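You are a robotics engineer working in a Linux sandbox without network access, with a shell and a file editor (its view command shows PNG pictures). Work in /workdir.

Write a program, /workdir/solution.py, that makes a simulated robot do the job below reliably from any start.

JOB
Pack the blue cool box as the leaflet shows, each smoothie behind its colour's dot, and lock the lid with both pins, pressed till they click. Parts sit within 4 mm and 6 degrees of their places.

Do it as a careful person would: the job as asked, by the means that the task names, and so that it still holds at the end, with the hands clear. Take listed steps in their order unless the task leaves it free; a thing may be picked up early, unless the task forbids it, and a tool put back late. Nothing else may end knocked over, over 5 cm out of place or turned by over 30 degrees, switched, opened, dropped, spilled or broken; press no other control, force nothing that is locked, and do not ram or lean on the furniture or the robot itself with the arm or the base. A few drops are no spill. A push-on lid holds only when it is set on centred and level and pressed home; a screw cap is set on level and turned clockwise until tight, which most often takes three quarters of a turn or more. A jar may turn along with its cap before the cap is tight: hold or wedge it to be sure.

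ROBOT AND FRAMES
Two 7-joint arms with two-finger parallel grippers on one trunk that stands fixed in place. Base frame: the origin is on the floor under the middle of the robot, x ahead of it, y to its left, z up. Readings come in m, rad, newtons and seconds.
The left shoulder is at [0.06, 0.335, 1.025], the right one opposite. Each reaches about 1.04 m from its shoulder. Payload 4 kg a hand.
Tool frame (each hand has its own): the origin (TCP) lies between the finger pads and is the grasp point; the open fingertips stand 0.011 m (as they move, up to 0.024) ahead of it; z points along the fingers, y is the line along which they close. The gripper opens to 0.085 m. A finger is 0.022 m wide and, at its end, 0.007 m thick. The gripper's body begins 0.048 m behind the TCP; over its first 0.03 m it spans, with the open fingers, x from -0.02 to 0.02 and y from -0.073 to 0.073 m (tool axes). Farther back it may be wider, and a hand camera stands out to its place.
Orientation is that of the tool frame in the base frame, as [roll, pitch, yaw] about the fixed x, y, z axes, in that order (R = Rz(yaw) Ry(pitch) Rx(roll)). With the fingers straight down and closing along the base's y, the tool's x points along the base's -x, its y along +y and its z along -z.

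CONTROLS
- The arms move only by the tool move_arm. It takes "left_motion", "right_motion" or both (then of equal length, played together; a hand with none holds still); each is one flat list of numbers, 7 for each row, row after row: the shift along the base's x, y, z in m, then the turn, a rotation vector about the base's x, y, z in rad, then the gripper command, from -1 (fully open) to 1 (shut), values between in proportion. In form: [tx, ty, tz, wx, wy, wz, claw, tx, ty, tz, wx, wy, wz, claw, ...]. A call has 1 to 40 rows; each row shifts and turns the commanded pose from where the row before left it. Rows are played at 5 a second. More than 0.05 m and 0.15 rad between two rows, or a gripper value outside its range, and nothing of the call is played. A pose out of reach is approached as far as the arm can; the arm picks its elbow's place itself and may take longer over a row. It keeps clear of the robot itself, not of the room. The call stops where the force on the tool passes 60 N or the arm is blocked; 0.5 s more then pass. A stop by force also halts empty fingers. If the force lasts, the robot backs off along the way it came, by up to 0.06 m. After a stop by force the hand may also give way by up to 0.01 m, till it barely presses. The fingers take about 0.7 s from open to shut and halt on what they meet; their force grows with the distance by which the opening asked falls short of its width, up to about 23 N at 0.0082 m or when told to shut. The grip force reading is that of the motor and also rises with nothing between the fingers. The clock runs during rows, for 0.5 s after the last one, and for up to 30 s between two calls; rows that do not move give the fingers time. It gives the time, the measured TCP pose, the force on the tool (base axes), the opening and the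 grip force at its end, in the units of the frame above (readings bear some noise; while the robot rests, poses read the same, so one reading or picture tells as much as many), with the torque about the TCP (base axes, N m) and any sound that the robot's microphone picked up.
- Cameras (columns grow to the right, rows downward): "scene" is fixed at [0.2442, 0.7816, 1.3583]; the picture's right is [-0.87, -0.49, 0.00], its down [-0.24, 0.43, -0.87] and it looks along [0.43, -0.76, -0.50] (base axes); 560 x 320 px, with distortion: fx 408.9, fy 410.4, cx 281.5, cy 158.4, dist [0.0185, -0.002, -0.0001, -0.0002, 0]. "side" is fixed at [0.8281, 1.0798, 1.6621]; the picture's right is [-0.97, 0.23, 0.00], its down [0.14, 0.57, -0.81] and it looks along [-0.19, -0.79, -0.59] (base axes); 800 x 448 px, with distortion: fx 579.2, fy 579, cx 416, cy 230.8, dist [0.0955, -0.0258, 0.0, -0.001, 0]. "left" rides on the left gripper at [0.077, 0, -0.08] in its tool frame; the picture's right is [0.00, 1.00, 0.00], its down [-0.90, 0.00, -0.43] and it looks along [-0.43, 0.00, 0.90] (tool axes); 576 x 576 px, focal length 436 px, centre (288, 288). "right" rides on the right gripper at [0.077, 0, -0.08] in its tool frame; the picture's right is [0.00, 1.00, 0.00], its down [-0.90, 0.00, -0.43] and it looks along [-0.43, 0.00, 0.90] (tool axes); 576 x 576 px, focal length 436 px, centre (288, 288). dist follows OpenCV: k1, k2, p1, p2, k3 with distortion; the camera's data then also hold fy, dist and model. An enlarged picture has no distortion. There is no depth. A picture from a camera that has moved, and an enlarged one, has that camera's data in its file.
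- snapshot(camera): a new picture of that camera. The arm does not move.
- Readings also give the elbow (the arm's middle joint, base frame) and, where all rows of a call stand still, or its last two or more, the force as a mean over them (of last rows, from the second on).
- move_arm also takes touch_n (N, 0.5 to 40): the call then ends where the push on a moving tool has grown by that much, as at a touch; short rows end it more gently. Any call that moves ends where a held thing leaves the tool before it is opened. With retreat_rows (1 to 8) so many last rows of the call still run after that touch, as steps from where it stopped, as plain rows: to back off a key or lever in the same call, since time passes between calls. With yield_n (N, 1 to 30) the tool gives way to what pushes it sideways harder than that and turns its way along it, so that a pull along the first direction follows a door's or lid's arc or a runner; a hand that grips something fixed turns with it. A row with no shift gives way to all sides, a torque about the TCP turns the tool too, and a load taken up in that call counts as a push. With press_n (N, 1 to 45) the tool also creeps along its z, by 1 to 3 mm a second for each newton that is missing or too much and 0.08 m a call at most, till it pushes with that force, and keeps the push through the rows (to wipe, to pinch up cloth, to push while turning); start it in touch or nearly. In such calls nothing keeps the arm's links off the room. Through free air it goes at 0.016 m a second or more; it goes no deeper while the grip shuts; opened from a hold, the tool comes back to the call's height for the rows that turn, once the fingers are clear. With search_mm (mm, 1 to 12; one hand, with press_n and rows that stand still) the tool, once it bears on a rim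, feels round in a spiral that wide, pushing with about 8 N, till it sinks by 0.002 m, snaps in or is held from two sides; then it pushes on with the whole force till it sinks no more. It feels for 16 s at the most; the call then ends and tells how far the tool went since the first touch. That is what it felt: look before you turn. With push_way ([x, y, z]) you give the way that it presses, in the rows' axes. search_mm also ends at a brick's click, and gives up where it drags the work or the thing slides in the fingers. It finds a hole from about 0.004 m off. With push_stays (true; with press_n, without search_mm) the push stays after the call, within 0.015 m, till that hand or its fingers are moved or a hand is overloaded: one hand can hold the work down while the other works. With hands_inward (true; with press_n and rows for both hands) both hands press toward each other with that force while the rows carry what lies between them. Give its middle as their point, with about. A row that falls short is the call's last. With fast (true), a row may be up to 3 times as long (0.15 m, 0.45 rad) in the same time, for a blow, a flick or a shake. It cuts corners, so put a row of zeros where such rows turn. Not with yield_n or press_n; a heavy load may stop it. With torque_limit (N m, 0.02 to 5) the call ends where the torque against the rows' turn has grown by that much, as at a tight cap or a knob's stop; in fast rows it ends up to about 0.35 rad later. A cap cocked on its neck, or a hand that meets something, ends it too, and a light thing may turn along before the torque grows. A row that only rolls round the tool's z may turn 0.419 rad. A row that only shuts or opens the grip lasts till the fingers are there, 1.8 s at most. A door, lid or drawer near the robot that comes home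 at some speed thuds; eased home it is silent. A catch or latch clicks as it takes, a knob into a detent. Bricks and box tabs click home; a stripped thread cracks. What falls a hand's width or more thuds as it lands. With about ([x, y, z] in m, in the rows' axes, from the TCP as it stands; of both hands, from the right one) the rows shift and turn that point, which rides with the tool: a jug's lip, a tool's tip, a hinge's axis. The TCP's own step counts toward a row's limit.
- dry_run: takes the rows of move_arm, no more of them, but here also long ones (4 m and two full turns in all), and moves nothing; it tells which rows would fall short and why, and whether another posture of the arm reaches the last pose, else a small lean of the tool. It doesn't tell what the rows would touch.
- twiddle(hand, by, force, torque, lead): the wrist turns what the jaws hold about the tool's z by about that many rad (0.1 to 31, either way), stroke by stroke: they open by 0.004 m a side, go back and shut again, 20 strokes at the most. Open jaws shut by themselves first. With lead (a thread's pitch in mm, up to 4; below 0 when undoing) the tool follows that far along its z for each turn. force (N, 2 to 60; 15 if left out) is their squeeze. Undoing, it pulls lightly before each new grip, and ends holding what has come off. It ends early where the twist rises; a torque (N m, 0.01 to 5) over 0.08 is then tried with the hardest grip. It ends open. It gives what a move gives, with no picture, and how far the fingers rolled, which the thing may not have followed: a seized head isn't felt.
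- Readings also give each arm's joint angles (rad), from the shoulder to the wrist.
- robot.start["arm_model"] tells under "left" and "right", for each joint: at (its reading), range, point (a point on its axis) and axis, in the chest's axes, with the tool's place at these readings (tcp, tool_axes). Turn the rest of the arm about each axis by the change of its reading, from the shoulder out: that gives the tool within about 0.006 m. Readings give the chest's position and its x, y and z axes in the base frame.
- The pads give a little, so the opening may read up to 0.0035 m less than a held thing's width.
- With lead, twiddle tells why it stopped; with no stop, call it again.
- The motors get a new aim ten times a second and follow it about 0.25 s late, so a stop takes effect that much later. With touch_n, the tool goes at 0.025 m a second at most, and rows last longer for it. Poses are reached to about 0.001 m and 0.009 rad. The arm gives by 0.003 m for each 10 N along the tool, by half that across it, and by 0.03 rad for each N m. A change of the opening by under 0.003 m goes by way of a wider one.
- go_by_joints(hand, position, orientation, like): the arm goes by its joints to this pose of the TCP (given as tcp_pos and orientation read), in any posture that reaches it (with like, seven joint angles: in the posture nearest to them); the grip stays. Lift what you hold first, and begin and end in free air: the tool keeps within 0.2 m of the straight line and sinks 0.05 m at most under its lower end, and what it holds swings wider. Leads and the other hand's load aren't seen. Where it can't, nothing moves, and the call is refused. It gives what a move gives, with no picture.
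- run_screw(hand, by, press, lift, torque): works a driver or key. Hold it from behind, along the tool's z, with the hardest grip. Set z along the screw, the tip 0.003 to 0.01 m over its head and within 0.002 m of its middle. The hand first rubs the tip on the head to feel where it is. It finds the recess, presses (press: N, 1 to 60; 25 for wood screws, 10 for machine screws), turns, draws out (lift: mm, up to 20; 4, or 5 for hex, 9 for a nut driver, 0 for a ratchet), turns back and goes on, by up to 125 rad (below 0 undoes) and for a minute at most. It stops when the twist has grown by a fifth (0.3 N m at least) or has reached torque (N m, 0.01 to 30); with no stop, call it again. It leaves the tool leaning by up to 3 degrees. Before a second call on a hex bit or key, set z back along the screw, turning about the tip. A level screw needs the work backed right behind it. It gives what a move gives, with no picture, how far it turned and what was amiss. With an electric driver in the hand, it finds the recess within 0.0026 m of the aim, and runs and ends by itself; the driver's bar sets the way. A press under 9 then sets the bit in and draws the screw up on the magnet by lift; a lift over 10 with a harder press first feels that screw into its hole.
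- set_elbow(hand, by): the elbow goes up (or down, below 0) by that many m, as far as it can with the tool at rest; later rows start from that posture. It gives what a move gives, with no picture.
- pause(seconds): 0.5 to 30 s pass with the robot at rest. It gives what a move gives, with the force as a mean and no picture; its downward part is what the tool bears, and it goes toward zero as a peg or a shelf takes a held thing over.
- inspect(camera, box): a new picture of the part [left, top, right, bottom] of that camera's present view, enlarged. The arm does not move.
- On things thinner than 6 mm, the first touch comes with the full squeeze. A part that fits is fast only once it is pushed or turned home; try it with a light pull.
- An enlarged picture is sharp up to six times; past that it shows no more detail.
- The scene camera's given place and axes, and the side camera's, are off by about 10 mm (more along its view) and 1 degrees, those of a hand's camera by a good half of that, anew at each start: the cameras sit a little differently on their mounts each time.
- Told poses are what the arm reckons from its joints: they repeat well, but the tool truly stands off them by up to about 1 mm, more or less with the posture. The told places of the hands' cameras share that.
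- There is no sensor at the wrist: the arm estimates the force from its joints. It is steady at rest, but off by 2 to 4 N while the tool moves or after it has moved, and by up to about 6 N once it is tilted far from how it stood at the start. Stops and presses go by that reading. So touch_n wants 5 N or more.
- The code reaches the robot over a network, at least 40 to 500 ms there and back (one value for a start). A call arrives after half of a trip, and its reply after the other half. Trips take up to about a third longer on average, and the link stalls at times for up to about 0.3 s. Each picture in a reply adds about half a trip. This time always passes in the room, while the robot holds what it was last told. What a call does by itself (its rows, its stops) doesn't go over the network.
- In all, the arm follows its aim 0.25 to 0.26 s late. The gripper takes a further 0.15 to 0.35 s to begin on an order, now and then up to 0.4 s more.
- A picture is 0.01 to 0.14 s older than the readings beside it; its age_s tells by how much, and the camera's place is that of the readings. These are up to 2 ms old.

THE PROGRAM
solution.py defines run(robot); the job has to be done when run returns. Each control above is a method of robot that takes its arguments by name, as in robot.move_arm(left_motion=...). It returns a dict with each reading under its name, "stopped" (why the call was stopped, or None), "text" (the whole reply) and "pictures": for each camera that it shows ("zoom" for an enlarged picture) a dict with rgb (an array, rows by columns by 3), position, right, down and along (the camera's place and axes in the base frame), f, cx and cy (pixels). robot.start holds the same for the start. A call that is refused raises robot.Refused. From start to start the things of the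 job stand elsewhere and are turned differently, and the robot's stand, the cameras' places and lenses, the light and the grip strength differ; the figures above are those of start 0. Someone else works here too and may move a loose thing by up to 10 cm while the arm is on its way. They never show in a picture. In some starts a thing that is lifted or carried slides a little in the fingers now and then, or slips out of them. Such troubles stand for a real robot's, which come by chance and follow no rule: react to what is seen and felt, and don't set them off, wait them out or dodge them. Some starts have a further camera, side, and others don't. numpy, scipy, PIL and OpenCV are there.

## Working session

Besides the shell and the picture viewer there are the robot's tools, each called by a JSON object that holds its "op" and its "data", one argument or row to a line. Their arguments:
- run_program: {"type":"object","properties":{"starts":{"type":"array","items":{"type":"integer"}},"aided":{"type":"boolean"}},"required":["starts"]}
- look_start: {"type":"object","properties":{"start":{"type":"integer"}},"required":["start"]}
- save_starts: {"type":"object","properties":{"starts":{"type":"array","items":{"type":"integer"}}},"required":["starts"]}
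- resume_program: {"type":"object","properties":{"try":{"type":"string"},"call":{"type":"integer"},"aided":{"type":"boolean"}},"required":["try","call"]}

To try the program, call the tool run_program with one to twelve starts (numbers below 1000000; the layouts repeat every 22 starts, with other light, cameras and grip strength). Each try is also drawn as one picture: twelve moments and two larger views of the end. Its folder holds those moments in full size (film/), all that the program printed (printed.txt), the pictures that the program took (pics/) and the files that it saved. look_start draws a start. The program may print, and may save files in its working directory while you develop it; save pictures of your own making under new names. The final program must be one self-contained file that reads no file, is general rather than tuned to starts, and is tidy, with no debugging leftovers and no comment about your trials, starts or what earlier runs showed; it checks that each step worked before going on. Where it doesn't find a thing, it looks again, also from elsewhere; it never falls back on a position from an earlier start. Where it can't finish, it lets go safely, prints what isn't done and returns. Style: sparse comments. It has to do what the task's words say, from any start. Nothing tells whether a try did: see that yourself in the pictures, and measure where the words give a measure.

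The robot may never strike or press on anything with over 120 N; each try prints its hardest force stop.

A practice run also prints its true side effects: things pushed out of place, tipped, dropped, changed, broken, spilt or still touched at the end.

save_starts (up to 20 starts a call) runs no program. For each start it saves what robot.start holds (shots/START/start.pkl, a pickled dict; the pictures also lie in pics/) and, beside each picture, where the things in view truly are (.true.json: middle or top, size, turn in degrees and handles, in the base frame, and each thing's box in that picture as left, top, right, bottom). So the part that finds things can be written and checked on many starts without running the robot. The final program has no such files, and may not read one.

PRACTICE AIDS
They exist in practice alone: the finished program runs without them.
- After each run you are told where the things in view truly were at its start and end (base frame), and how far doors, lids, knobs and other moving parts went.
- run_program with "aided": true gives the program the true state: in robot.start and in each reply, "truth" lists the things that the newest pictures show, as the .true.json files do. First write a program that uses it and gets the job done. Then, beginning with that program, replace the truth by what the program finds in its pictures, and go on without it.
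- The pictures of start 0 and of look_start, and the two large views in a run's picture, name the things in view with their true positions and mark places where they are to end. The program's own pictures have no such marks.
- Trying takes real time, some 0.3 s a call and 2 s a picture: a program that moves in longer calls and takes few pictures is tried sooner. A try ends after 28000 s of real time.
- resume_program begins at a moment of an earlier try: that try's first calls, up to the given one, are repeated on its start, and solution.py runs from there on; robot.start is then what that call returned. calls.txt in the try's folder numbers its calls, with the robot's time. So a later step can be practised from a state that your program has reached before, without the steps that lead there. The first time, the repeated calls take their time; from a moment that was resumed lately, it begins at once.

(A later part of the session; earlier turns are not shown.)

```bash
cd /workdir; grep -v '^   #' runs/010_start2/printed.txt | cut -c1-200 | sed -e 's/  */ /g' | head -150
```

```text
CAL left [ 0.4 -2. -1.4] [-10. -9.7 -1.8] (array([806.9, -23.5, 737.1]), np.float64(1.18)) [191. 176. 153.] [[0.808, -0.024, 0.801]]
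 TRACK set_up/fetch_box/follow_box [3] share 1.00 moved [-0.2 0.4 0.5] [ 0. 0. -0.] box [ 0.8066 -0.023 0.7376]
CAL left [-0.7 -3.4 -1.4] [-14. -5.7 5.5] (array([587. , -19.4, 737.6]), np.float64(-0.06)) [194. 177. 152.] [[0.589, -0.02, 0.801]]
CAL right [-5.1 -0.1 -8. ] [-1.2 6.1 0.4] (array([588.3, -19.7, 739.6]), np.float64(0.29)) [220. 196. 164.] [[0.589, -0.02, 0.801]]
FIND [14, 15, 16] upright 4.1s
 FOUND long divider [0.541 0.277 0.782] tilt 3.3 yaw 175.1 | err [-1.5 1.6 -2.7] true tilt 3 yaw -95.0
 FOUND lid [0.768 0.257 0.769] tilt 0.0 yaw 175.1 | err [-0.7 -0.2 -3.1] true tilt 0 yaw -95.0
 FOUND ice pack [0.642 0.336 0.797] tilt 0.0 yaw 175.0 | err [-0.7 -0.1 -2.3] true tilt 0 yaw -5.0
 FOUND ice pack [0.631 0.2 0.797] tilt 0.0 yaw 175.1 | err [-1.4 0.4 -2.4] true tilt 0 yaw -5.0
 FOUND short divider [0.58 0.205 0.781] tilt 3.4 yaw 175.3 | err [-2.3 1. -3.8] true tilt 3 yaw -95.0
 FOUND short divider [0.591 0.354 0.781] tilt 5.3 yaw 174.8 | err [-0.9 13.9 -3.8] true tilt 3 yaw -95.0
===== left short divider [0.58 0.205 0.781] tilt 3.4 yaw 175.3 | err [-2.3 1. -3.8] true tilt 3 yaw -95.0 grip [ 0. 0. 79.] [-0. -0. -1.] (0.003, 0.016, 0.0) False
 TRACK take/reach_for [17] share 0.72 moved [-0.4 0. 0. ] [-0. -0. 0.] short divider [0.58 0.205 0.781] tilt 3.4 yaw 175.3 | err [-1.9 1. -3.8] true tilt 3 yaw -95.0
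 TRACK insert/measure [18, 19] share 0.94 moved [-1. -0.8 -2.8] [0.1 0.6 0.2] short divider [ 0.587 -0.045 0.915] tilt 0.6 yaw 90.3 | err [-0.1 1.6 -1.2] true tilt 1 yaw -180.0
 TRACK insert/measure [18, 19] share 0.87 moved [-0.7 0.6 -1.3] [ 0. 0. -0.2] box [ 0.5876 -0.0191 0.7384]
 RELEASE [0.4 0.3 1.3]
 TRACK is_seated [20, 21, 22] share 0.53 moved [0.5 0.1 1. ] [-0.3 -0.3 -0.3] short divider [ 0.588 -0.045 0.789] tilt 0.4 yaw 89.8 | err [-1.4 1.8 -1.1] true tilt 0 yaw -180.0
SEATED short divider True
===== left short divider [0.591 0.354 0.781] tilt 5.3 yaw 174.8 | err [-0.9 13.9 -3.8] true tilt 3 yaw -95.0 grip [ 0. 0. 79.] [-0. -0. -1.] (0.003, 0.016, 0.0) False
 TRACK take/reach_for [23] share 0.72 moved [ 0.2 -2.4 0. ] [-0. -0. 0.] short divider [0.591 0.356 0.781] tilt 5.3 yaw 174.8 | err [-0.9 16.3 -3.8] true tilt 3 yaw -95.0
 TRACK insert/measure [24, 25] share 0.50 moved [-1.4 -0.8 -1.6] [ 0.4 -1.1 0.1] short divider [0.585 0.009 0.913] tilt 1.2 yaw 89.9 | err [13.8 1.9 -2.9] true tilt 1 yaw 180.0
 TRACK insert/measure [24, 25] share 0.90 moved [-0.2 -0.2 -0.3] [ 0. 0. -0.1] box [ 0.5874 -0.0194 0.7381]
 TRACK insert/measure [24, 25] share 0.47 moved [-8.2 -0.6 0.7] [-0.1 0.2 0.2] short divider [0.574 0.009 0.911] tilt 9.7 yaw 89.9 | err [ 3.2 1.5 -4.8] true tilt 1 yaw 180.0
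 TRACK insert/measure [24, 25] share 0.90 moved [-0.2 -0.2 -0.3] [ 0. 0. -0.1] box [ 0.5874 -0.0194 0.7381]
 TRACK insert/measure [24, 25] share 0.38 moved [-1.1 -0.8 -4.4] [ 0.2 -3.1 0.1] short divider [0.589 0.009 0.916] tilt 7.0 yaw 89.9 | err [17.7 1.8 0.1] true tilt 1 yaw 180.0
 TRACK insert/measure [24, 25] share 0.90 moved [-0.2 -0.2 -0.3] [ 0. 0. -0.1] box [ 0.5874 -0.0194 0.738 ]
 TRACK insert/measure [24, 25] share 0.31 moved [-2.1 -0.6 1.7] [-0.1 1.6 0.2] short divider [0.577 0.009 0.911] tilt 18.3 yaw 89.9 | err [ 5.6 1.5 -4.9] true tilt 1 yaw 180.0
 TRACK insert/measure [24, 25] share 0.90 moved [-0.2 -0.2 -0.3] [ 0. 0. -0.1] box [ 0.5874 -0.0194 0.7381]
 TRACK insert/measure [24, 25] share 0.34 moved [-0.7 -0.7 1.4] [ 0.1 -0.4 0. ] short divider [0.595 0.009 0.912] tilt 19.7 yaw 89.8 | err [23.5 1.7 -4.4] true tilt 1 yaw 180.0
 TRACK insert/measure [24, 25] share 0.90 moved [-0.2 -0.2 -0.3] [ 0. 0. -0.1] box [ 0.5874 -0.0194 0.7381]
 TRACK insert/measure [24, 25] share 0.27 moved [-2. -0.5 -1.7] [-0.1 0.8 0. ] short divider [0.572 0.008 0.916] tilt 29.0 yaw 90.1 | err [1.2 1.4 0.4] true tilt 1 yaw 180.0
 TRACK insert/measure [24, 25] share 0.90 moved [-0.2 -0.2 -0.3] [ 0. 0. -0.1] box [ 0.5874 -0.0194 0.7381]
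 TRACK insert/measure [24, 25] share 0.35 moved [-1. -0.6 0.7] [ 0. -0.6 0. ] short divider [0.598 0.009 0.914] tilt 29.5 yaw 89.8 | err [27.2 1.6 -1.9] true tilt 1 yaw 180.0
 TRACK insert/measure [24, 25] share 0.90 moved [-0.2 -0.2 -0.3] [ 0. 0. -0.1] box [ 0.5874 -0.0194 0.7381]
 TRACK insert/measure [24, 25] share 0.30 moved [-1. -0.4 -0. ] [-0.1 -0.2 -0. ] short divider [0.569 0.008 0.917] tilt 40.0 yaw 90.2 | err [-1.8 1.3 1.5] true tilt 1 yaw 180.0
 TRACK insert/measure [24, 25] share 0.90 moved [-0.2 -0.2 -0.3] [ 0. 0. -0.1] box [ 0.5874 -0.0194 0.7381]
 TRACK insert/measure [24, 25] share 0.24 moved [-0.9 -0.5 1. ] [-0. 0.2 0. ] short divider [0.602 0.008 0.917] tilt 40.4 yaw 89.7 | err [31.2 1.4 0.5] true tilt 1 yaw 180.0
 TRACK insert/measure [24, 25] share 0.90 moved [-0.2 -0.2 -0.3] [ 0. 0. -0.1] box [ 0.5874 -0.0194 0.7381]
 TRACK insert/measure [24, 25] share 0.31 moved [-0.6 -0.2 2.2] [-0. 0.4 -0.1] short divider [0.567 0.008 0.918] tilt 49.5 yaw 90.5 | err [-4.3 1. 2.2] true tilt 1 yaw 180.0
 TRACK insert/measure [24, 25] share 0.90 moved [-0.2 -0.2 -0.3] [ 0. 0. -0.1] box [ 0.5874 -0.0194 0.7381]
 TRACK insert/measure [24, 25] share 0.28 moved [ 0.4 -0.5 -0.4] [0. 0. 0.] short divider [0.607 0.008 0.921] tilt 50.2 yaw 89.6 | err [35.6 1.3 5.1] true tilt 1 yaw 180.0
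 TRACK insert/measure [24, 25] share 0.90 moved [-0.2 -0.2 -0.3] [ 0. 0. -0.1] box [ 0.5874 -0.0194 0.7381]
 TRACK insert/measure [24, 25] share 0.32 moved [ 1.8 -0.3 1.2] [-0. 1.7 -0. ] short divider [0.567 0.008 0.922] tilt 58.2 yaw 90.5 | err [-4.2 1.1 6.3] true tilt 1 yaw 180.0
 TRACK insert/measure [24, 25] share 0.90 moved [-0.2 -0.2 -0.3] [ 0. 0. -0.1] box [ 0.5874 -0.0194 0.7381]
 TRACK insert/measure [24, 25] share 0.29 moved [-1.7 -0.5 0.8] [-0. -0.2 0. ] short divider [0.607 0.008 0.923] tilt 59.9 yaw 89.5 | err [36. 1.3 7.5] true tilt 1 yaw 180.0
 TRACK insert/measure [24, 25] share 0.90 moved [-0.2 -0.2 -0.3] [ 0. 0. -0.1] box [ 0.5874 -0.0194 0.7381]
 TRACK insert/measure [24, 25] share 0.30 moved [-0.6 -0.2 1.7] [-0.1 -0.7 0. ] short divider [0.562 0.008 0.927] tilt 70.6 yaw 90.7 | err [-9. 1.1 10.8] true tilt 1 yaw 180.0
 TRACK insert/measure [24, 25] share 0.90 moved [-0.2 -0.2 -0.3] [ 0. 0. -0.1] box [ 0.5874 -0.0194 0.7381]
 TRACK insert/measure [24, 25] share 0.27 moved [ 0.5 -0.4 2.6] [-0. 0.1 0. ] short divider [0.611 0.008 0.926] tilt 70.2 yaw 89.1 | err [40.2 1.2 9.7] true tilt 1 yaw 180.0
 TRACK insert/measure [24, 25] share 0.90 moved [-0.2 -0.2 -0.3] [ 0. 0. -0.1] box [ 0.5874 -0.0194 0.7381]
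 TRACK insert/measure [24, 25] share 0.32 moved [-1.1 -0.3 3. ] [-0. 0.9 0.2] short divider [0.56 0.008 0.929] tilt 79.0 yaw 91.4 | err [-10.5 1.2 13.1] true tilt 1 yaw 180.0
 TRACK insert/measure [24, 25] share 0.90 moved [-0.2 -0.2 -0.3] [ 0. 0. -0.1] box [ 0.5874 -0.0194 0.7381]
 TRACK insert/measure [24, 25] share 0.19 moved [-0.2 -0.5 6.7] [-0.1 0.8 -0. ] short divider [0.612 0.008 0.926] tilt 81.0 yaw 88.6 | err [40.7 1.4 10.3] true tilt 1 yaw 180.0
 TRACK insert/measure [24, 25] share 0.90 moved [-0.2 -0.2 -0.3] [ 0. 0. -0.1] box [ 0.5874 -0.0194 0.7381]
 TRACK insert/measure [24, 25] share 0.52 moved [-3.9 -0.4 9.1] [-0.1 -1.3 0.1] short divider [0.557 0.008 0.928] tilt 91.2 yaw -102.6 | err [-13.7 1.3 12.4] true tilt 1 yaw 180.0
 TRACK insert/measure [24, 25] share 0.90 moved [-0.2 -0.2 -0.3] [ 0. 0. -0.1] box [ 0.5874 -0.0194 0.7381]
 TRACK insert/measure [24, 25] share 0.27 moved [-1.3 -0.6 9.2] [-0.1 -1.2 0. ] short divider [0.611 0.008 0.927] tilt 88.9 yaw 78.7 | err [39.9 1.4 11.3] true tilt 1 yaw 180.0
 TRACK insert/measure [24, 25] share 0.90 moved [-0.2 -0.2 -0.3] [ 0. 0. -0.1] box [ 0.5874 -0.0194 0.7381]
 TRACK insert/measure [24, 25] share 0.48 moved [-4. 0.1 8.8] [-0.1 8.4 -0. ] short divider [0.557 0.008 0.929] tilt 91.5 yaw -98.4 | err [-13.9 0.8 12.9] true tilt 1 yaw 180.0
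 TRACK insert/measure [24, 25] share 0.90 moved [-0.2 -0.2 -0.3] [ 0. 0. -0.1] box [ 0.5874 -0.0194 0.7381]
 TRACK insert/measure [24, 25] share 0.24 moved [-1.7 -0.3 9.2] [-0. -1.9 0. ] short divider [0.61 0.008 0.931] tilt 98.2 yaw -87.9 | err [39.2 1.1 15.4] true tilt 1 yaw 180.0
 TRACK insert/measure [24, 25] share 0.90 moved [-0.2 -0.2 -0.3] [ 0. 0. -0.1] box [ 0.5874 -0.0194 0.7381]
 TRACK insert/measure [26, 27] share 0.53 moved [-3.7 -0.2 -1. ] [-0.1 0.1 0.1] short divider [0.584 0.007 0.908] tilt 0.0 yaw 89.9 | err [ 9.8 1.2 -1.8] true tilt 0 yaw -180.0
 TRACK insert/measure [26, 27] share 0.90 moved [-0.2 0.2 0.2] [0. 0. 0.] box [ 0.5872 -0.0192 0.7383]
 TRACK insert/measure [26, 27] share 0.93 moved [-13.9 -0.2 -1.3] [-0.1 9.8 0.2] short divider [0.574 0.007 0.908] tilt 0.3 yaw 89.9 | err [-0.5 1.2 -1.7] true tilt 0 yaw -180.0
 TRACK insert/measure [26, 27] share 0.89 moved [-0.1 0.1 0.3] [0. 0. 0.] box [ 0.5872 -0.0192 0.7383]
 RELEASE [ 0. -0.2 0.6]
 TRACK is_seated [28, 29, 30] share 0.56 moved [-0.1 0.5 0.9] [0.1 0.6 0. ] short divider [0.587 0.007 0.789] tilt 0.6 yaw 90.1 | err [-1.3 1.2 -2.3] true tilt 1 yaw -180.0
SEATED short divider True
===== left long divider [0.541 0.277 0.782] tilt 3.3 yaw 175.1 | err [-1.5 1.6 -2.7] true tilt 3 yaw -95.0 grip [ 0. 0. 79.] [-0. -0. -1.] (0.003, 0.016, 0.0) False
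 TRACK take/reach_for [31] share 0.74 moved [-0.5 1.2 0. ] [-0. 0. 0.] long divider [0.541 0.275 0.782] tilt 3.3 yaw 175.1 | err [-1. 0.3 -2.7] true tilt 3 yaw -95.0
 TRACK insert/measure [32, 33] share 0.78 moved [-2.2 0.3 -1.2] [-0. -0.3 0.4] long divider [ 0.587 -0.017 0.912] tilt 0.3 yaw -0.1 | err [-0.2 1.8 -2.7] true tilt 0 yaw 90.0
 TRACK insert/measure [32, 33] share 0.99 moved [ 0.1 0.4 -0.4] [0. 0. 0.] box [ 0.5873 -0.0188 0.7379]
 RELEASE [ 0.7 -0.1 0.9]
 TRACK is_seated [34, 35, 36] share 0.39 moved [ 1.3 -0.7 1.7] [-0.1 -0.9 0.3] long divider [ 0.589 -0.02 0.789] tilt 1.0 yaw 0.4 | err [-0.4 1.5 -0.9] true tilt 0 yaw 91.0
SEATED long divider True
===== left ice pack [0.631 0.2 0.797] tilt 0.0 yaw 175.1 | err [-1.4 0.4 -2.4] true tilt 0 yaw -5.0 grip [ 5. -0. 117.] [-0.1 0. -0.99] (0.016, 0.03, 0.12) False
 TRACK take/reach_for [37] share 1.00 moved [-0.2 -0.3 -0. ] [ 0. 0. -0.1] ice pack [0.631 0.201 0.797] tilt 0.0 yaw 175.0 | err [-1.1 0.7 -2.4] true tilt 0 yaw -5.0
 TRACK insert/measure [38, 39] share 0.92 moved [-0.1 0.1 0.1] [ 0.1 0.1 -0.1] ice pack [ 0.588 -0.113 0.924] tilt 0.4 yaw 90.3 | err [-1. 1. -2.8] true tilt 1 yaw -90.0
 TRACK insert/measure [38, 39] share 0.89 moved [ 0.4 -0.7 0.3] [0. 0. 0.3] box [ 0.5878 -0.0195 0.7382]
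 RELEASE [-0.7 0.6 0.4]
 TRACK is_seated [40, 41, 42] share 0.41 moved [0.3 0. 1.4] [-0.2 0.8 -0.2] ice pack [ 0.588 -0.113 0.802] tilt 0.8 yaw 90.1 | err [-0.6 0.7 -1.6] true tilt 0 yaw -90.0
SEATED ice pack True
===== left ice pack [0.642 0.336 0.797] tilt 0.0 yaw 175.0 | err [-0.7 -0.1 -2.3] true tilt 0 yaw -5.0 grip [ -2. -0. 116.] [ 0. 0. -1.] (0.016, 0.03, 0.0) False
 TRACK take/reach_for [43] share 0.99 moved [ 0.7 -0.1 0. ] [ 0. 0. -0.] ice pack [0.642 0.336 0.797] tilt 0.0 yaw 175.0 | err [-1.4 0.1 -2.3] true tilt 0 yaw -5.0
 TRACK insert/measure [44, 45] share 0.93 moved [-0.8 0.7 0.1] [ 0.1 0.1 -0.5] ice pack [0.587 0.075 0.923] tilt 0.2 yaw 91.3 | err [-0.8 1.2 -1.8] true tilt 0 yaw -88.0
 TRACK insert/measure [44, 45] share 0.97 moved [-1. -0.5 -0.1] [ 0. 0. -0.1] box [ 0.5867 -0.02 0.7382]
 RELEASE [0.9 0.1 1.2]
 TRACK is_seated [46, 47, 48] share 0.47 moved [ 0.3 -0.4 2.1] [ 0.9 -0.3 0.7] ice pack [0.586 0.074 0.803] tilt 1.0 yaw 90.9 | err [-2.6 1.1 -0.9] true tilt 0 yaw -89.0
SEATED ice pack True
FIND [49, 50, 51] upright 1.0s
 FOUND pin [ 0.766 -0.26 0.766] tilt 0.0 yaw -0.0 | err [-0.3 0.4 -0. ] true tilt 0 yaw -84.0
 FOUND pin [ 0.773 -0.329 0.766] tilt 0.0 yaw -0.0 | err [-0.5 -0.1 0.1] true tilt 0 yaw -84.0
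 FOUND green smoothie [ 0.663 -0.243 0.799] tilt 0.0 yaw -0.0 | err [0.1 0.3 0.4] true tilt 0 yaw -84.0
 FOUND green smoothie [ 0.579 -0.252 0.799] tilt 0.0 yaw -0.0 | err [-0.2 -0.4 0.4] true tilt 0 yaw -84.0
 FOUND yellow smoothie [ 0.673 -0.328 0.799] tilt 0.0 yaw -0.0 | err [-0.4 -0.6 0.4] true tilt 0 yaw -84.0
 FOUND yellow smoothie [ 0.588 -0.337 0.799] tilt 0.0 yaw -0.0 | err [-1.1 0.1 -0. ] true tilt 0 yaw -84.0
 FOUND purple smoothie [ 0.598 -0.421 0.8 ] tilt 0.0 yaw -0.0 | err [-0.1 0.2 1.2] true tilt 0 yaw -84.0
 FOUND purple smoothie [ 0.682 -0.412 0.799] tilt 0.0 yaw -0.0 | err [ 0.1 0.4 -0.1] true tilt 0 yaw -84.0
===== right green smoothie [ 0.579 -0.252 0.799] tilt 0.0 yaw -0.0 | err [-0.2 -0.4 0.4] true tilt 0 yaw -84.0 grip [ -2. 0. 106.] [ 0.21 -0. -0.98] (0.03, 0.045, 0.0) False
 TRACK take/reach_for [52] share 0.67 moved [0.4 0.4 0. ] [ 0. 0. -0.2] green smoothie [ 0.579 -0.252 0.799] tilt 0.0 yaw -0.2 | err [ 0.2 -0. 0.4] true tilt 0 yaw -84.0
 TRACK insert/measure [53, 54] share 0.61 moved [ 0.1 -0.2 0. ] [ 0.1 -0.7 0. ] green smoothie [0.56 0.034 0.925] tilt 0.9 yaw 0.0 | err [ 0.2 0.5 -0.3] true tilt 0 yaw -83.0
 TRACK insert/measure [53, 54] share 0.98 moved [1.4 0.7 1. ] [ 0. 0. -0.1] box [ 0.5881 -0.0193 0.7391]
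 RELEASE [ 0.8 -0.1 2.4]
 TRACK is_seated [55, 56, 57] share 0.44 moved [ 1. -0.8 0.2] [ 0.2 -0.7 0. ] green smoothie [0.563 0.033 0.802] tilt 0.7 yaw 0.2 | err [-0.3 -0. -1.7] true tilt 0 yaw -83.0
SEATED green smoothie True
===== right green smoothie [ 0.663 -0.243 0.799] tilt 0.0 yaw -0.0 | err [0.1 0.3 0.4] true tilt 0 yaw -84.0 grip [ -2. 0. 106.] [ 0.21 -0. -0.98] (0.03, 0.045, 0.0) False
 TRACK take/reach_for [58] share 0.69 moved [0.5 0.4 0. ] [ 0. 0. -0.1] green smoothie [ 0.664 -0.242 0.799] tilt 0.0 yaw -0.1 | err [0.7 0.7 0.4] true tilt 0 yaw -84.0
 TRACK insert/measure [59, 60] share 0.56 moved [ 0. 0.1 -1.2] [-0. -0.8 -0. ] green smoothie [0.614 0.034 0.927] tilt 0.7 yaw 30.3 | err [-0.4 0.2 1. ] true tilt 0 yaw -53.0
 TRACK insert/measure [59, 60] share 0.92 moved [-0.3 -0.3 0.5] [ 0. 0. -0.] box [ 0.5878 -0.0196 0.7396]
 RELEASE [-0.3 -0.5 2.4]
 TRACK is_seated [61, 62, 63] share 0.54 moved [-0.4 -0.6 -0.1] [-0.9 0.1 0. ] green smoothie [0.614 0.033 0.803] tilt 0.9 yaw 0.1 | err [-0.3 -0.4 -1.4] true tilt 0 yaw -54.0
SEATED green smoothie True
===== right yellow smoothie [ 0.588 -0.337 0.799] tilt 0.0 yaw -0.0 | err [-1.1 0.1 -0. ] true tilt 0 yaw -84.0 grip [ -2. 0. 106.] [ 0.21 -0. -0.98] (0.03, 0.045, 0.0) False
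 TRACK take/reach_for [64] share 0.69 moved [0.4 0.4 0. ] [ 0. 0. -0.3] yellow smoothie [ 0.588 -0.336 0.799] tilt 0.0 yaw -0.3 | err [-0.7 0.5 -0. ] true tilt 0 yaw -84.0
 TRACK insert/measure [65, 66] share 0.64 moved [ 0. -0. 0.] [ 0.2 -0.1 0. ] yellow smoothie [ 0.562 -0.02 0.926] tilt 0.3 yaw 0.4 | err [-0.3 0.3 0. ] true tilt 0 yaw -83.0
 TRACK insert/measure [65, 66] share 0.98 moved [ 0.5 -0.2 0.2] [0. 0. 0.1] box [ 0.5883 -0.0197 0.7398]
 RELEASE [0.6 0.2 1.5]
 TRACK is_seated [67, 68, 69] share 0.57 moved [-0.3 -0.6 -0.2] [-0.2 -0.8 -0.1] yellow smoothie [ 0.562 -0.02 0.803] tilt 0.8 yaw 0.1 | err [ 0.6 -0.5 -1.4] true tilt 0 yaw -83.0
SEATED yellow smoothie True
===== right yellow smoothie [ 0.673 -0.328 0.799] tilt 0.0 yaw -0.0 | err [-0.4 -0.6 0.4] true tilt 0 yaw -84.0 grip [ -2. 0. 106.] [ 0.21 -0. -0.98] (0.03, 0.045, 0.0) False
 TRACK take/reach_for [70] share 0.62 moved [0.6 0.6 0. ] [ 0. 0. -0.2] yellow smoothie [ 0.673 -0.327 0.799] tilt 0.0 yaw -0.2 | err [ 0.1 -0. 0.4] true tilt 0 yaw -84.0
 TRACK insert/measure [71, 72] share 0.53 moved [-0.3 0.5 -1.2] [ 0.1 -0.6 0. ] yellow smoothie [ 0.613 -0.02 0.928] tilt 0.6 yaw 0.0 | err [-0.2 -0.2 0.5] true tilt 0 yaw -84.0
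 TRACK insert/measure [71, 72] share 0.89 moved [-0.2 0. -0. ] [ 0. 0. -0.1] box [ 0.5881 -0.0197 0.7398]
 RELEASE [1.1 0.6 2.2]
 TRACK is_seated [73, 74, 75] share 0.58 moved [ 0.7 0. -0.1] [-0.4 0.6 0. ] yellow smoothie [ 0.615 -0.02 0.803] tilt 0.7 yaw 0.2 | err [-0.8 0.3 -1.3] true tilt 0 yaw -84.0
SEATED yellow smoothie True
===== right purple smoothie [ 0.598 -0.421 0.8 ] tilt 0.0 yaw -0.0 | err [-0.1 0.2 1.2] true tilt 0 yaw -84.0 grip [ -2. 0. 106.] [ 0.21 -0. -0.98] (0.03, 0.045, 0.0) False
 TRACK take/reach_for [76] share 0.58 moved [ 0.7 -0.3 0. ] [ 0. 0. -0.4] purple smoothie [ 0.599 -0.421 0.8 ] tilt 0.0 yaw -0.4 | err [ 0.7 -0.1 1.2] true tilt 0 yaw -84.0
 TRACK insert/measure [77, 78] share 0.40 moved [-0.8 0.5 0.4] [-0.1 -1.4 -0. ] purple smoothie [ 0.56 -0.074 0.926] tilt 1.3 yaw -0.1 | err [-0.7 0.1 0.6] true tilt 0 yaw -83.0
 TRACK insert/measure [77, 78] share 0.97 moved [ 0.1 -0.1 0. ] [ 0. 0. -0.] box [ 0.5881 -0.0198 0.7399]
 TRACK insert/measure [77, 78] share 0.39 moved [0.3 0. 0.3] [-0.1 3.9 -0. ] purple smoothie [ 0.558 -0.073 0.926] tilt 6.0 yaw -0.1 | err [-2.9 0.7 1.1] true tilt 0 yaw -83.0
 TRACK insert/measure [77, 78] share 0.98 moved [ 0. -0.1 0.1] [ 0. 0. -0.] box [ 0.5881 -0.0198 0.74 ]
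 TRACK insert/measure [77, 78] share 0.23 moved [-0.9 0.4 1. ] [-0. -1.7 -0. ] purple smoothie [ 0.567 -0.074 0.925] tilt 8.3 yaw -0.1 | err [5.9 0.3 0.2] true tilt 0 yaw -83.0
 TRACK insert/measure [77, 78] share 0.97 moved [ 0.1 -0.1 0. ] [ 0. 0. -0.] box [ 0.5881 -0.0198 0.7399]
 TRACK insert/measure [77, 78] share 0.23 moved [-1. -0.2 0.1] [-0. 0.9 0. ] purple smoothie [ 0.548 -0.073 0.928] tilt 19.1 yaw -0.1 | err [-12.9 0.9 3.2] true tilt 0 yaw -83.0
 TRACK insert/measure [77, 78] share 0.98 moved [ 0.1 -0.1 0.1] [ 0. 0. -0.] box [ 0.5881 -0.0198 0.7399]
 TRACK insert/measure [77, 78] share 0.18 moved [-0.7 -0.1 0.9] [ 0. -2.2 -0. ] purple smoothie [ 0.574 -0.073 0.927] tilt 17.8 yaw -0.1 | err [12.5 0.8 1.6] true tilt 0 yaw -83.0
 TRACK insert/measure [77, 78] share 0.97 moved [ 0.1 -0.1 0.1] [ 0. 0. -0.] box [ 0.5881 -0.0198 0.7399]
 TRACK insert/measure [77, 78] share 0.23 moved [-0.4 0.4 1.3] [-0. 2.1 -0. ] purple smoothie [ 0.543 -0.074 0.93 ] tilt 27.8 yaw -0.1 | err [-17.6 0.3 4.7] true tilt 0 yaw -83.0
 TRACK insert/measure [77, 78] share 0.97 moved [ 0.1 -0.1 0.1] [ 0. 0. -0.] box [ 0.5881 -0.0198 0.7399]
 TRACK insert/measure [77, 78] share 0.09 moved [-0.4 -0.3 1. ] [ 0. -0.8 0. ] purple smoothie [ 0.581 -0.073 0.93 ] tilt 29.2 yaw -0.1 | err [20.1 1. 4.5] true tilt 0 yaw -83.0
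 TRACK insert/measure [77, 78] share 0.98 moved [ 0. -0.1 0.1] [ 0. 0. -0.] box [ 0.5881 -0.0198 0.7399]
 TRACK insert/measure [77, 78] share 0.24 moved [2. 0.6 5. ] [-0.1 3.2 -0.1] purple smoothie [ 0.541 -0.074 0.93 ] tilt 36.7 yaw -0.0 | err [-19.6 0. 4.9] true tilt 0 yaw -83.0
 TRACK insert/measure [77, 78] share 0.98 moved [ 0. -0.1 0.1] [ 0. 0. -0.] box [ 0.5881 -0.0198 0.7399]
 TRACK insert/measure [77, 78] share 0.07 moved [-0.6 -0.1 0.8] [ 0. -1.5 -0. ] purple smoothie [ 0.586 -0.073 0.933] tilt 38.5 yaw -0.1 | err [25.3 0.7 8.1] true tilt 0 yaw -83.0
 TRACK insert/measure [77, 78] share 0.97 moved [ 0.1 -0.1 0.1] [ 0. 0. -0.] box [ 0.5881 -0.0198 0.7399]
 TRACK insert/measure [77, 78] share 0.09 moved [-2. 0.1 0.5] [-0. 0.2 -0. ] purple smoothie [ 0.53 -0.073 0.94 ] tilt 49.8 yaw -0.1 | err [-30.8 0.5 14.8] true tilt 0 yaw -83.0
 TRACK insert/measure [77, 78] share 0.97 moved [ 0.1 -0.1 0.1] [ 0. 0. -0.] box [ 0.5881 -0.0198 0.7399]
 TRACK insert/measure [77, 78] share 0.06 moved [ 1. -0.3 -1. ] [ 0. -0.5 -0. ] purple smoothie [ 0.593 -0.073 0.94 ] tilt 49.5 yaw -0.1 | err [32.1 1. 15.4] true tilt 0 yaw -83.0
```

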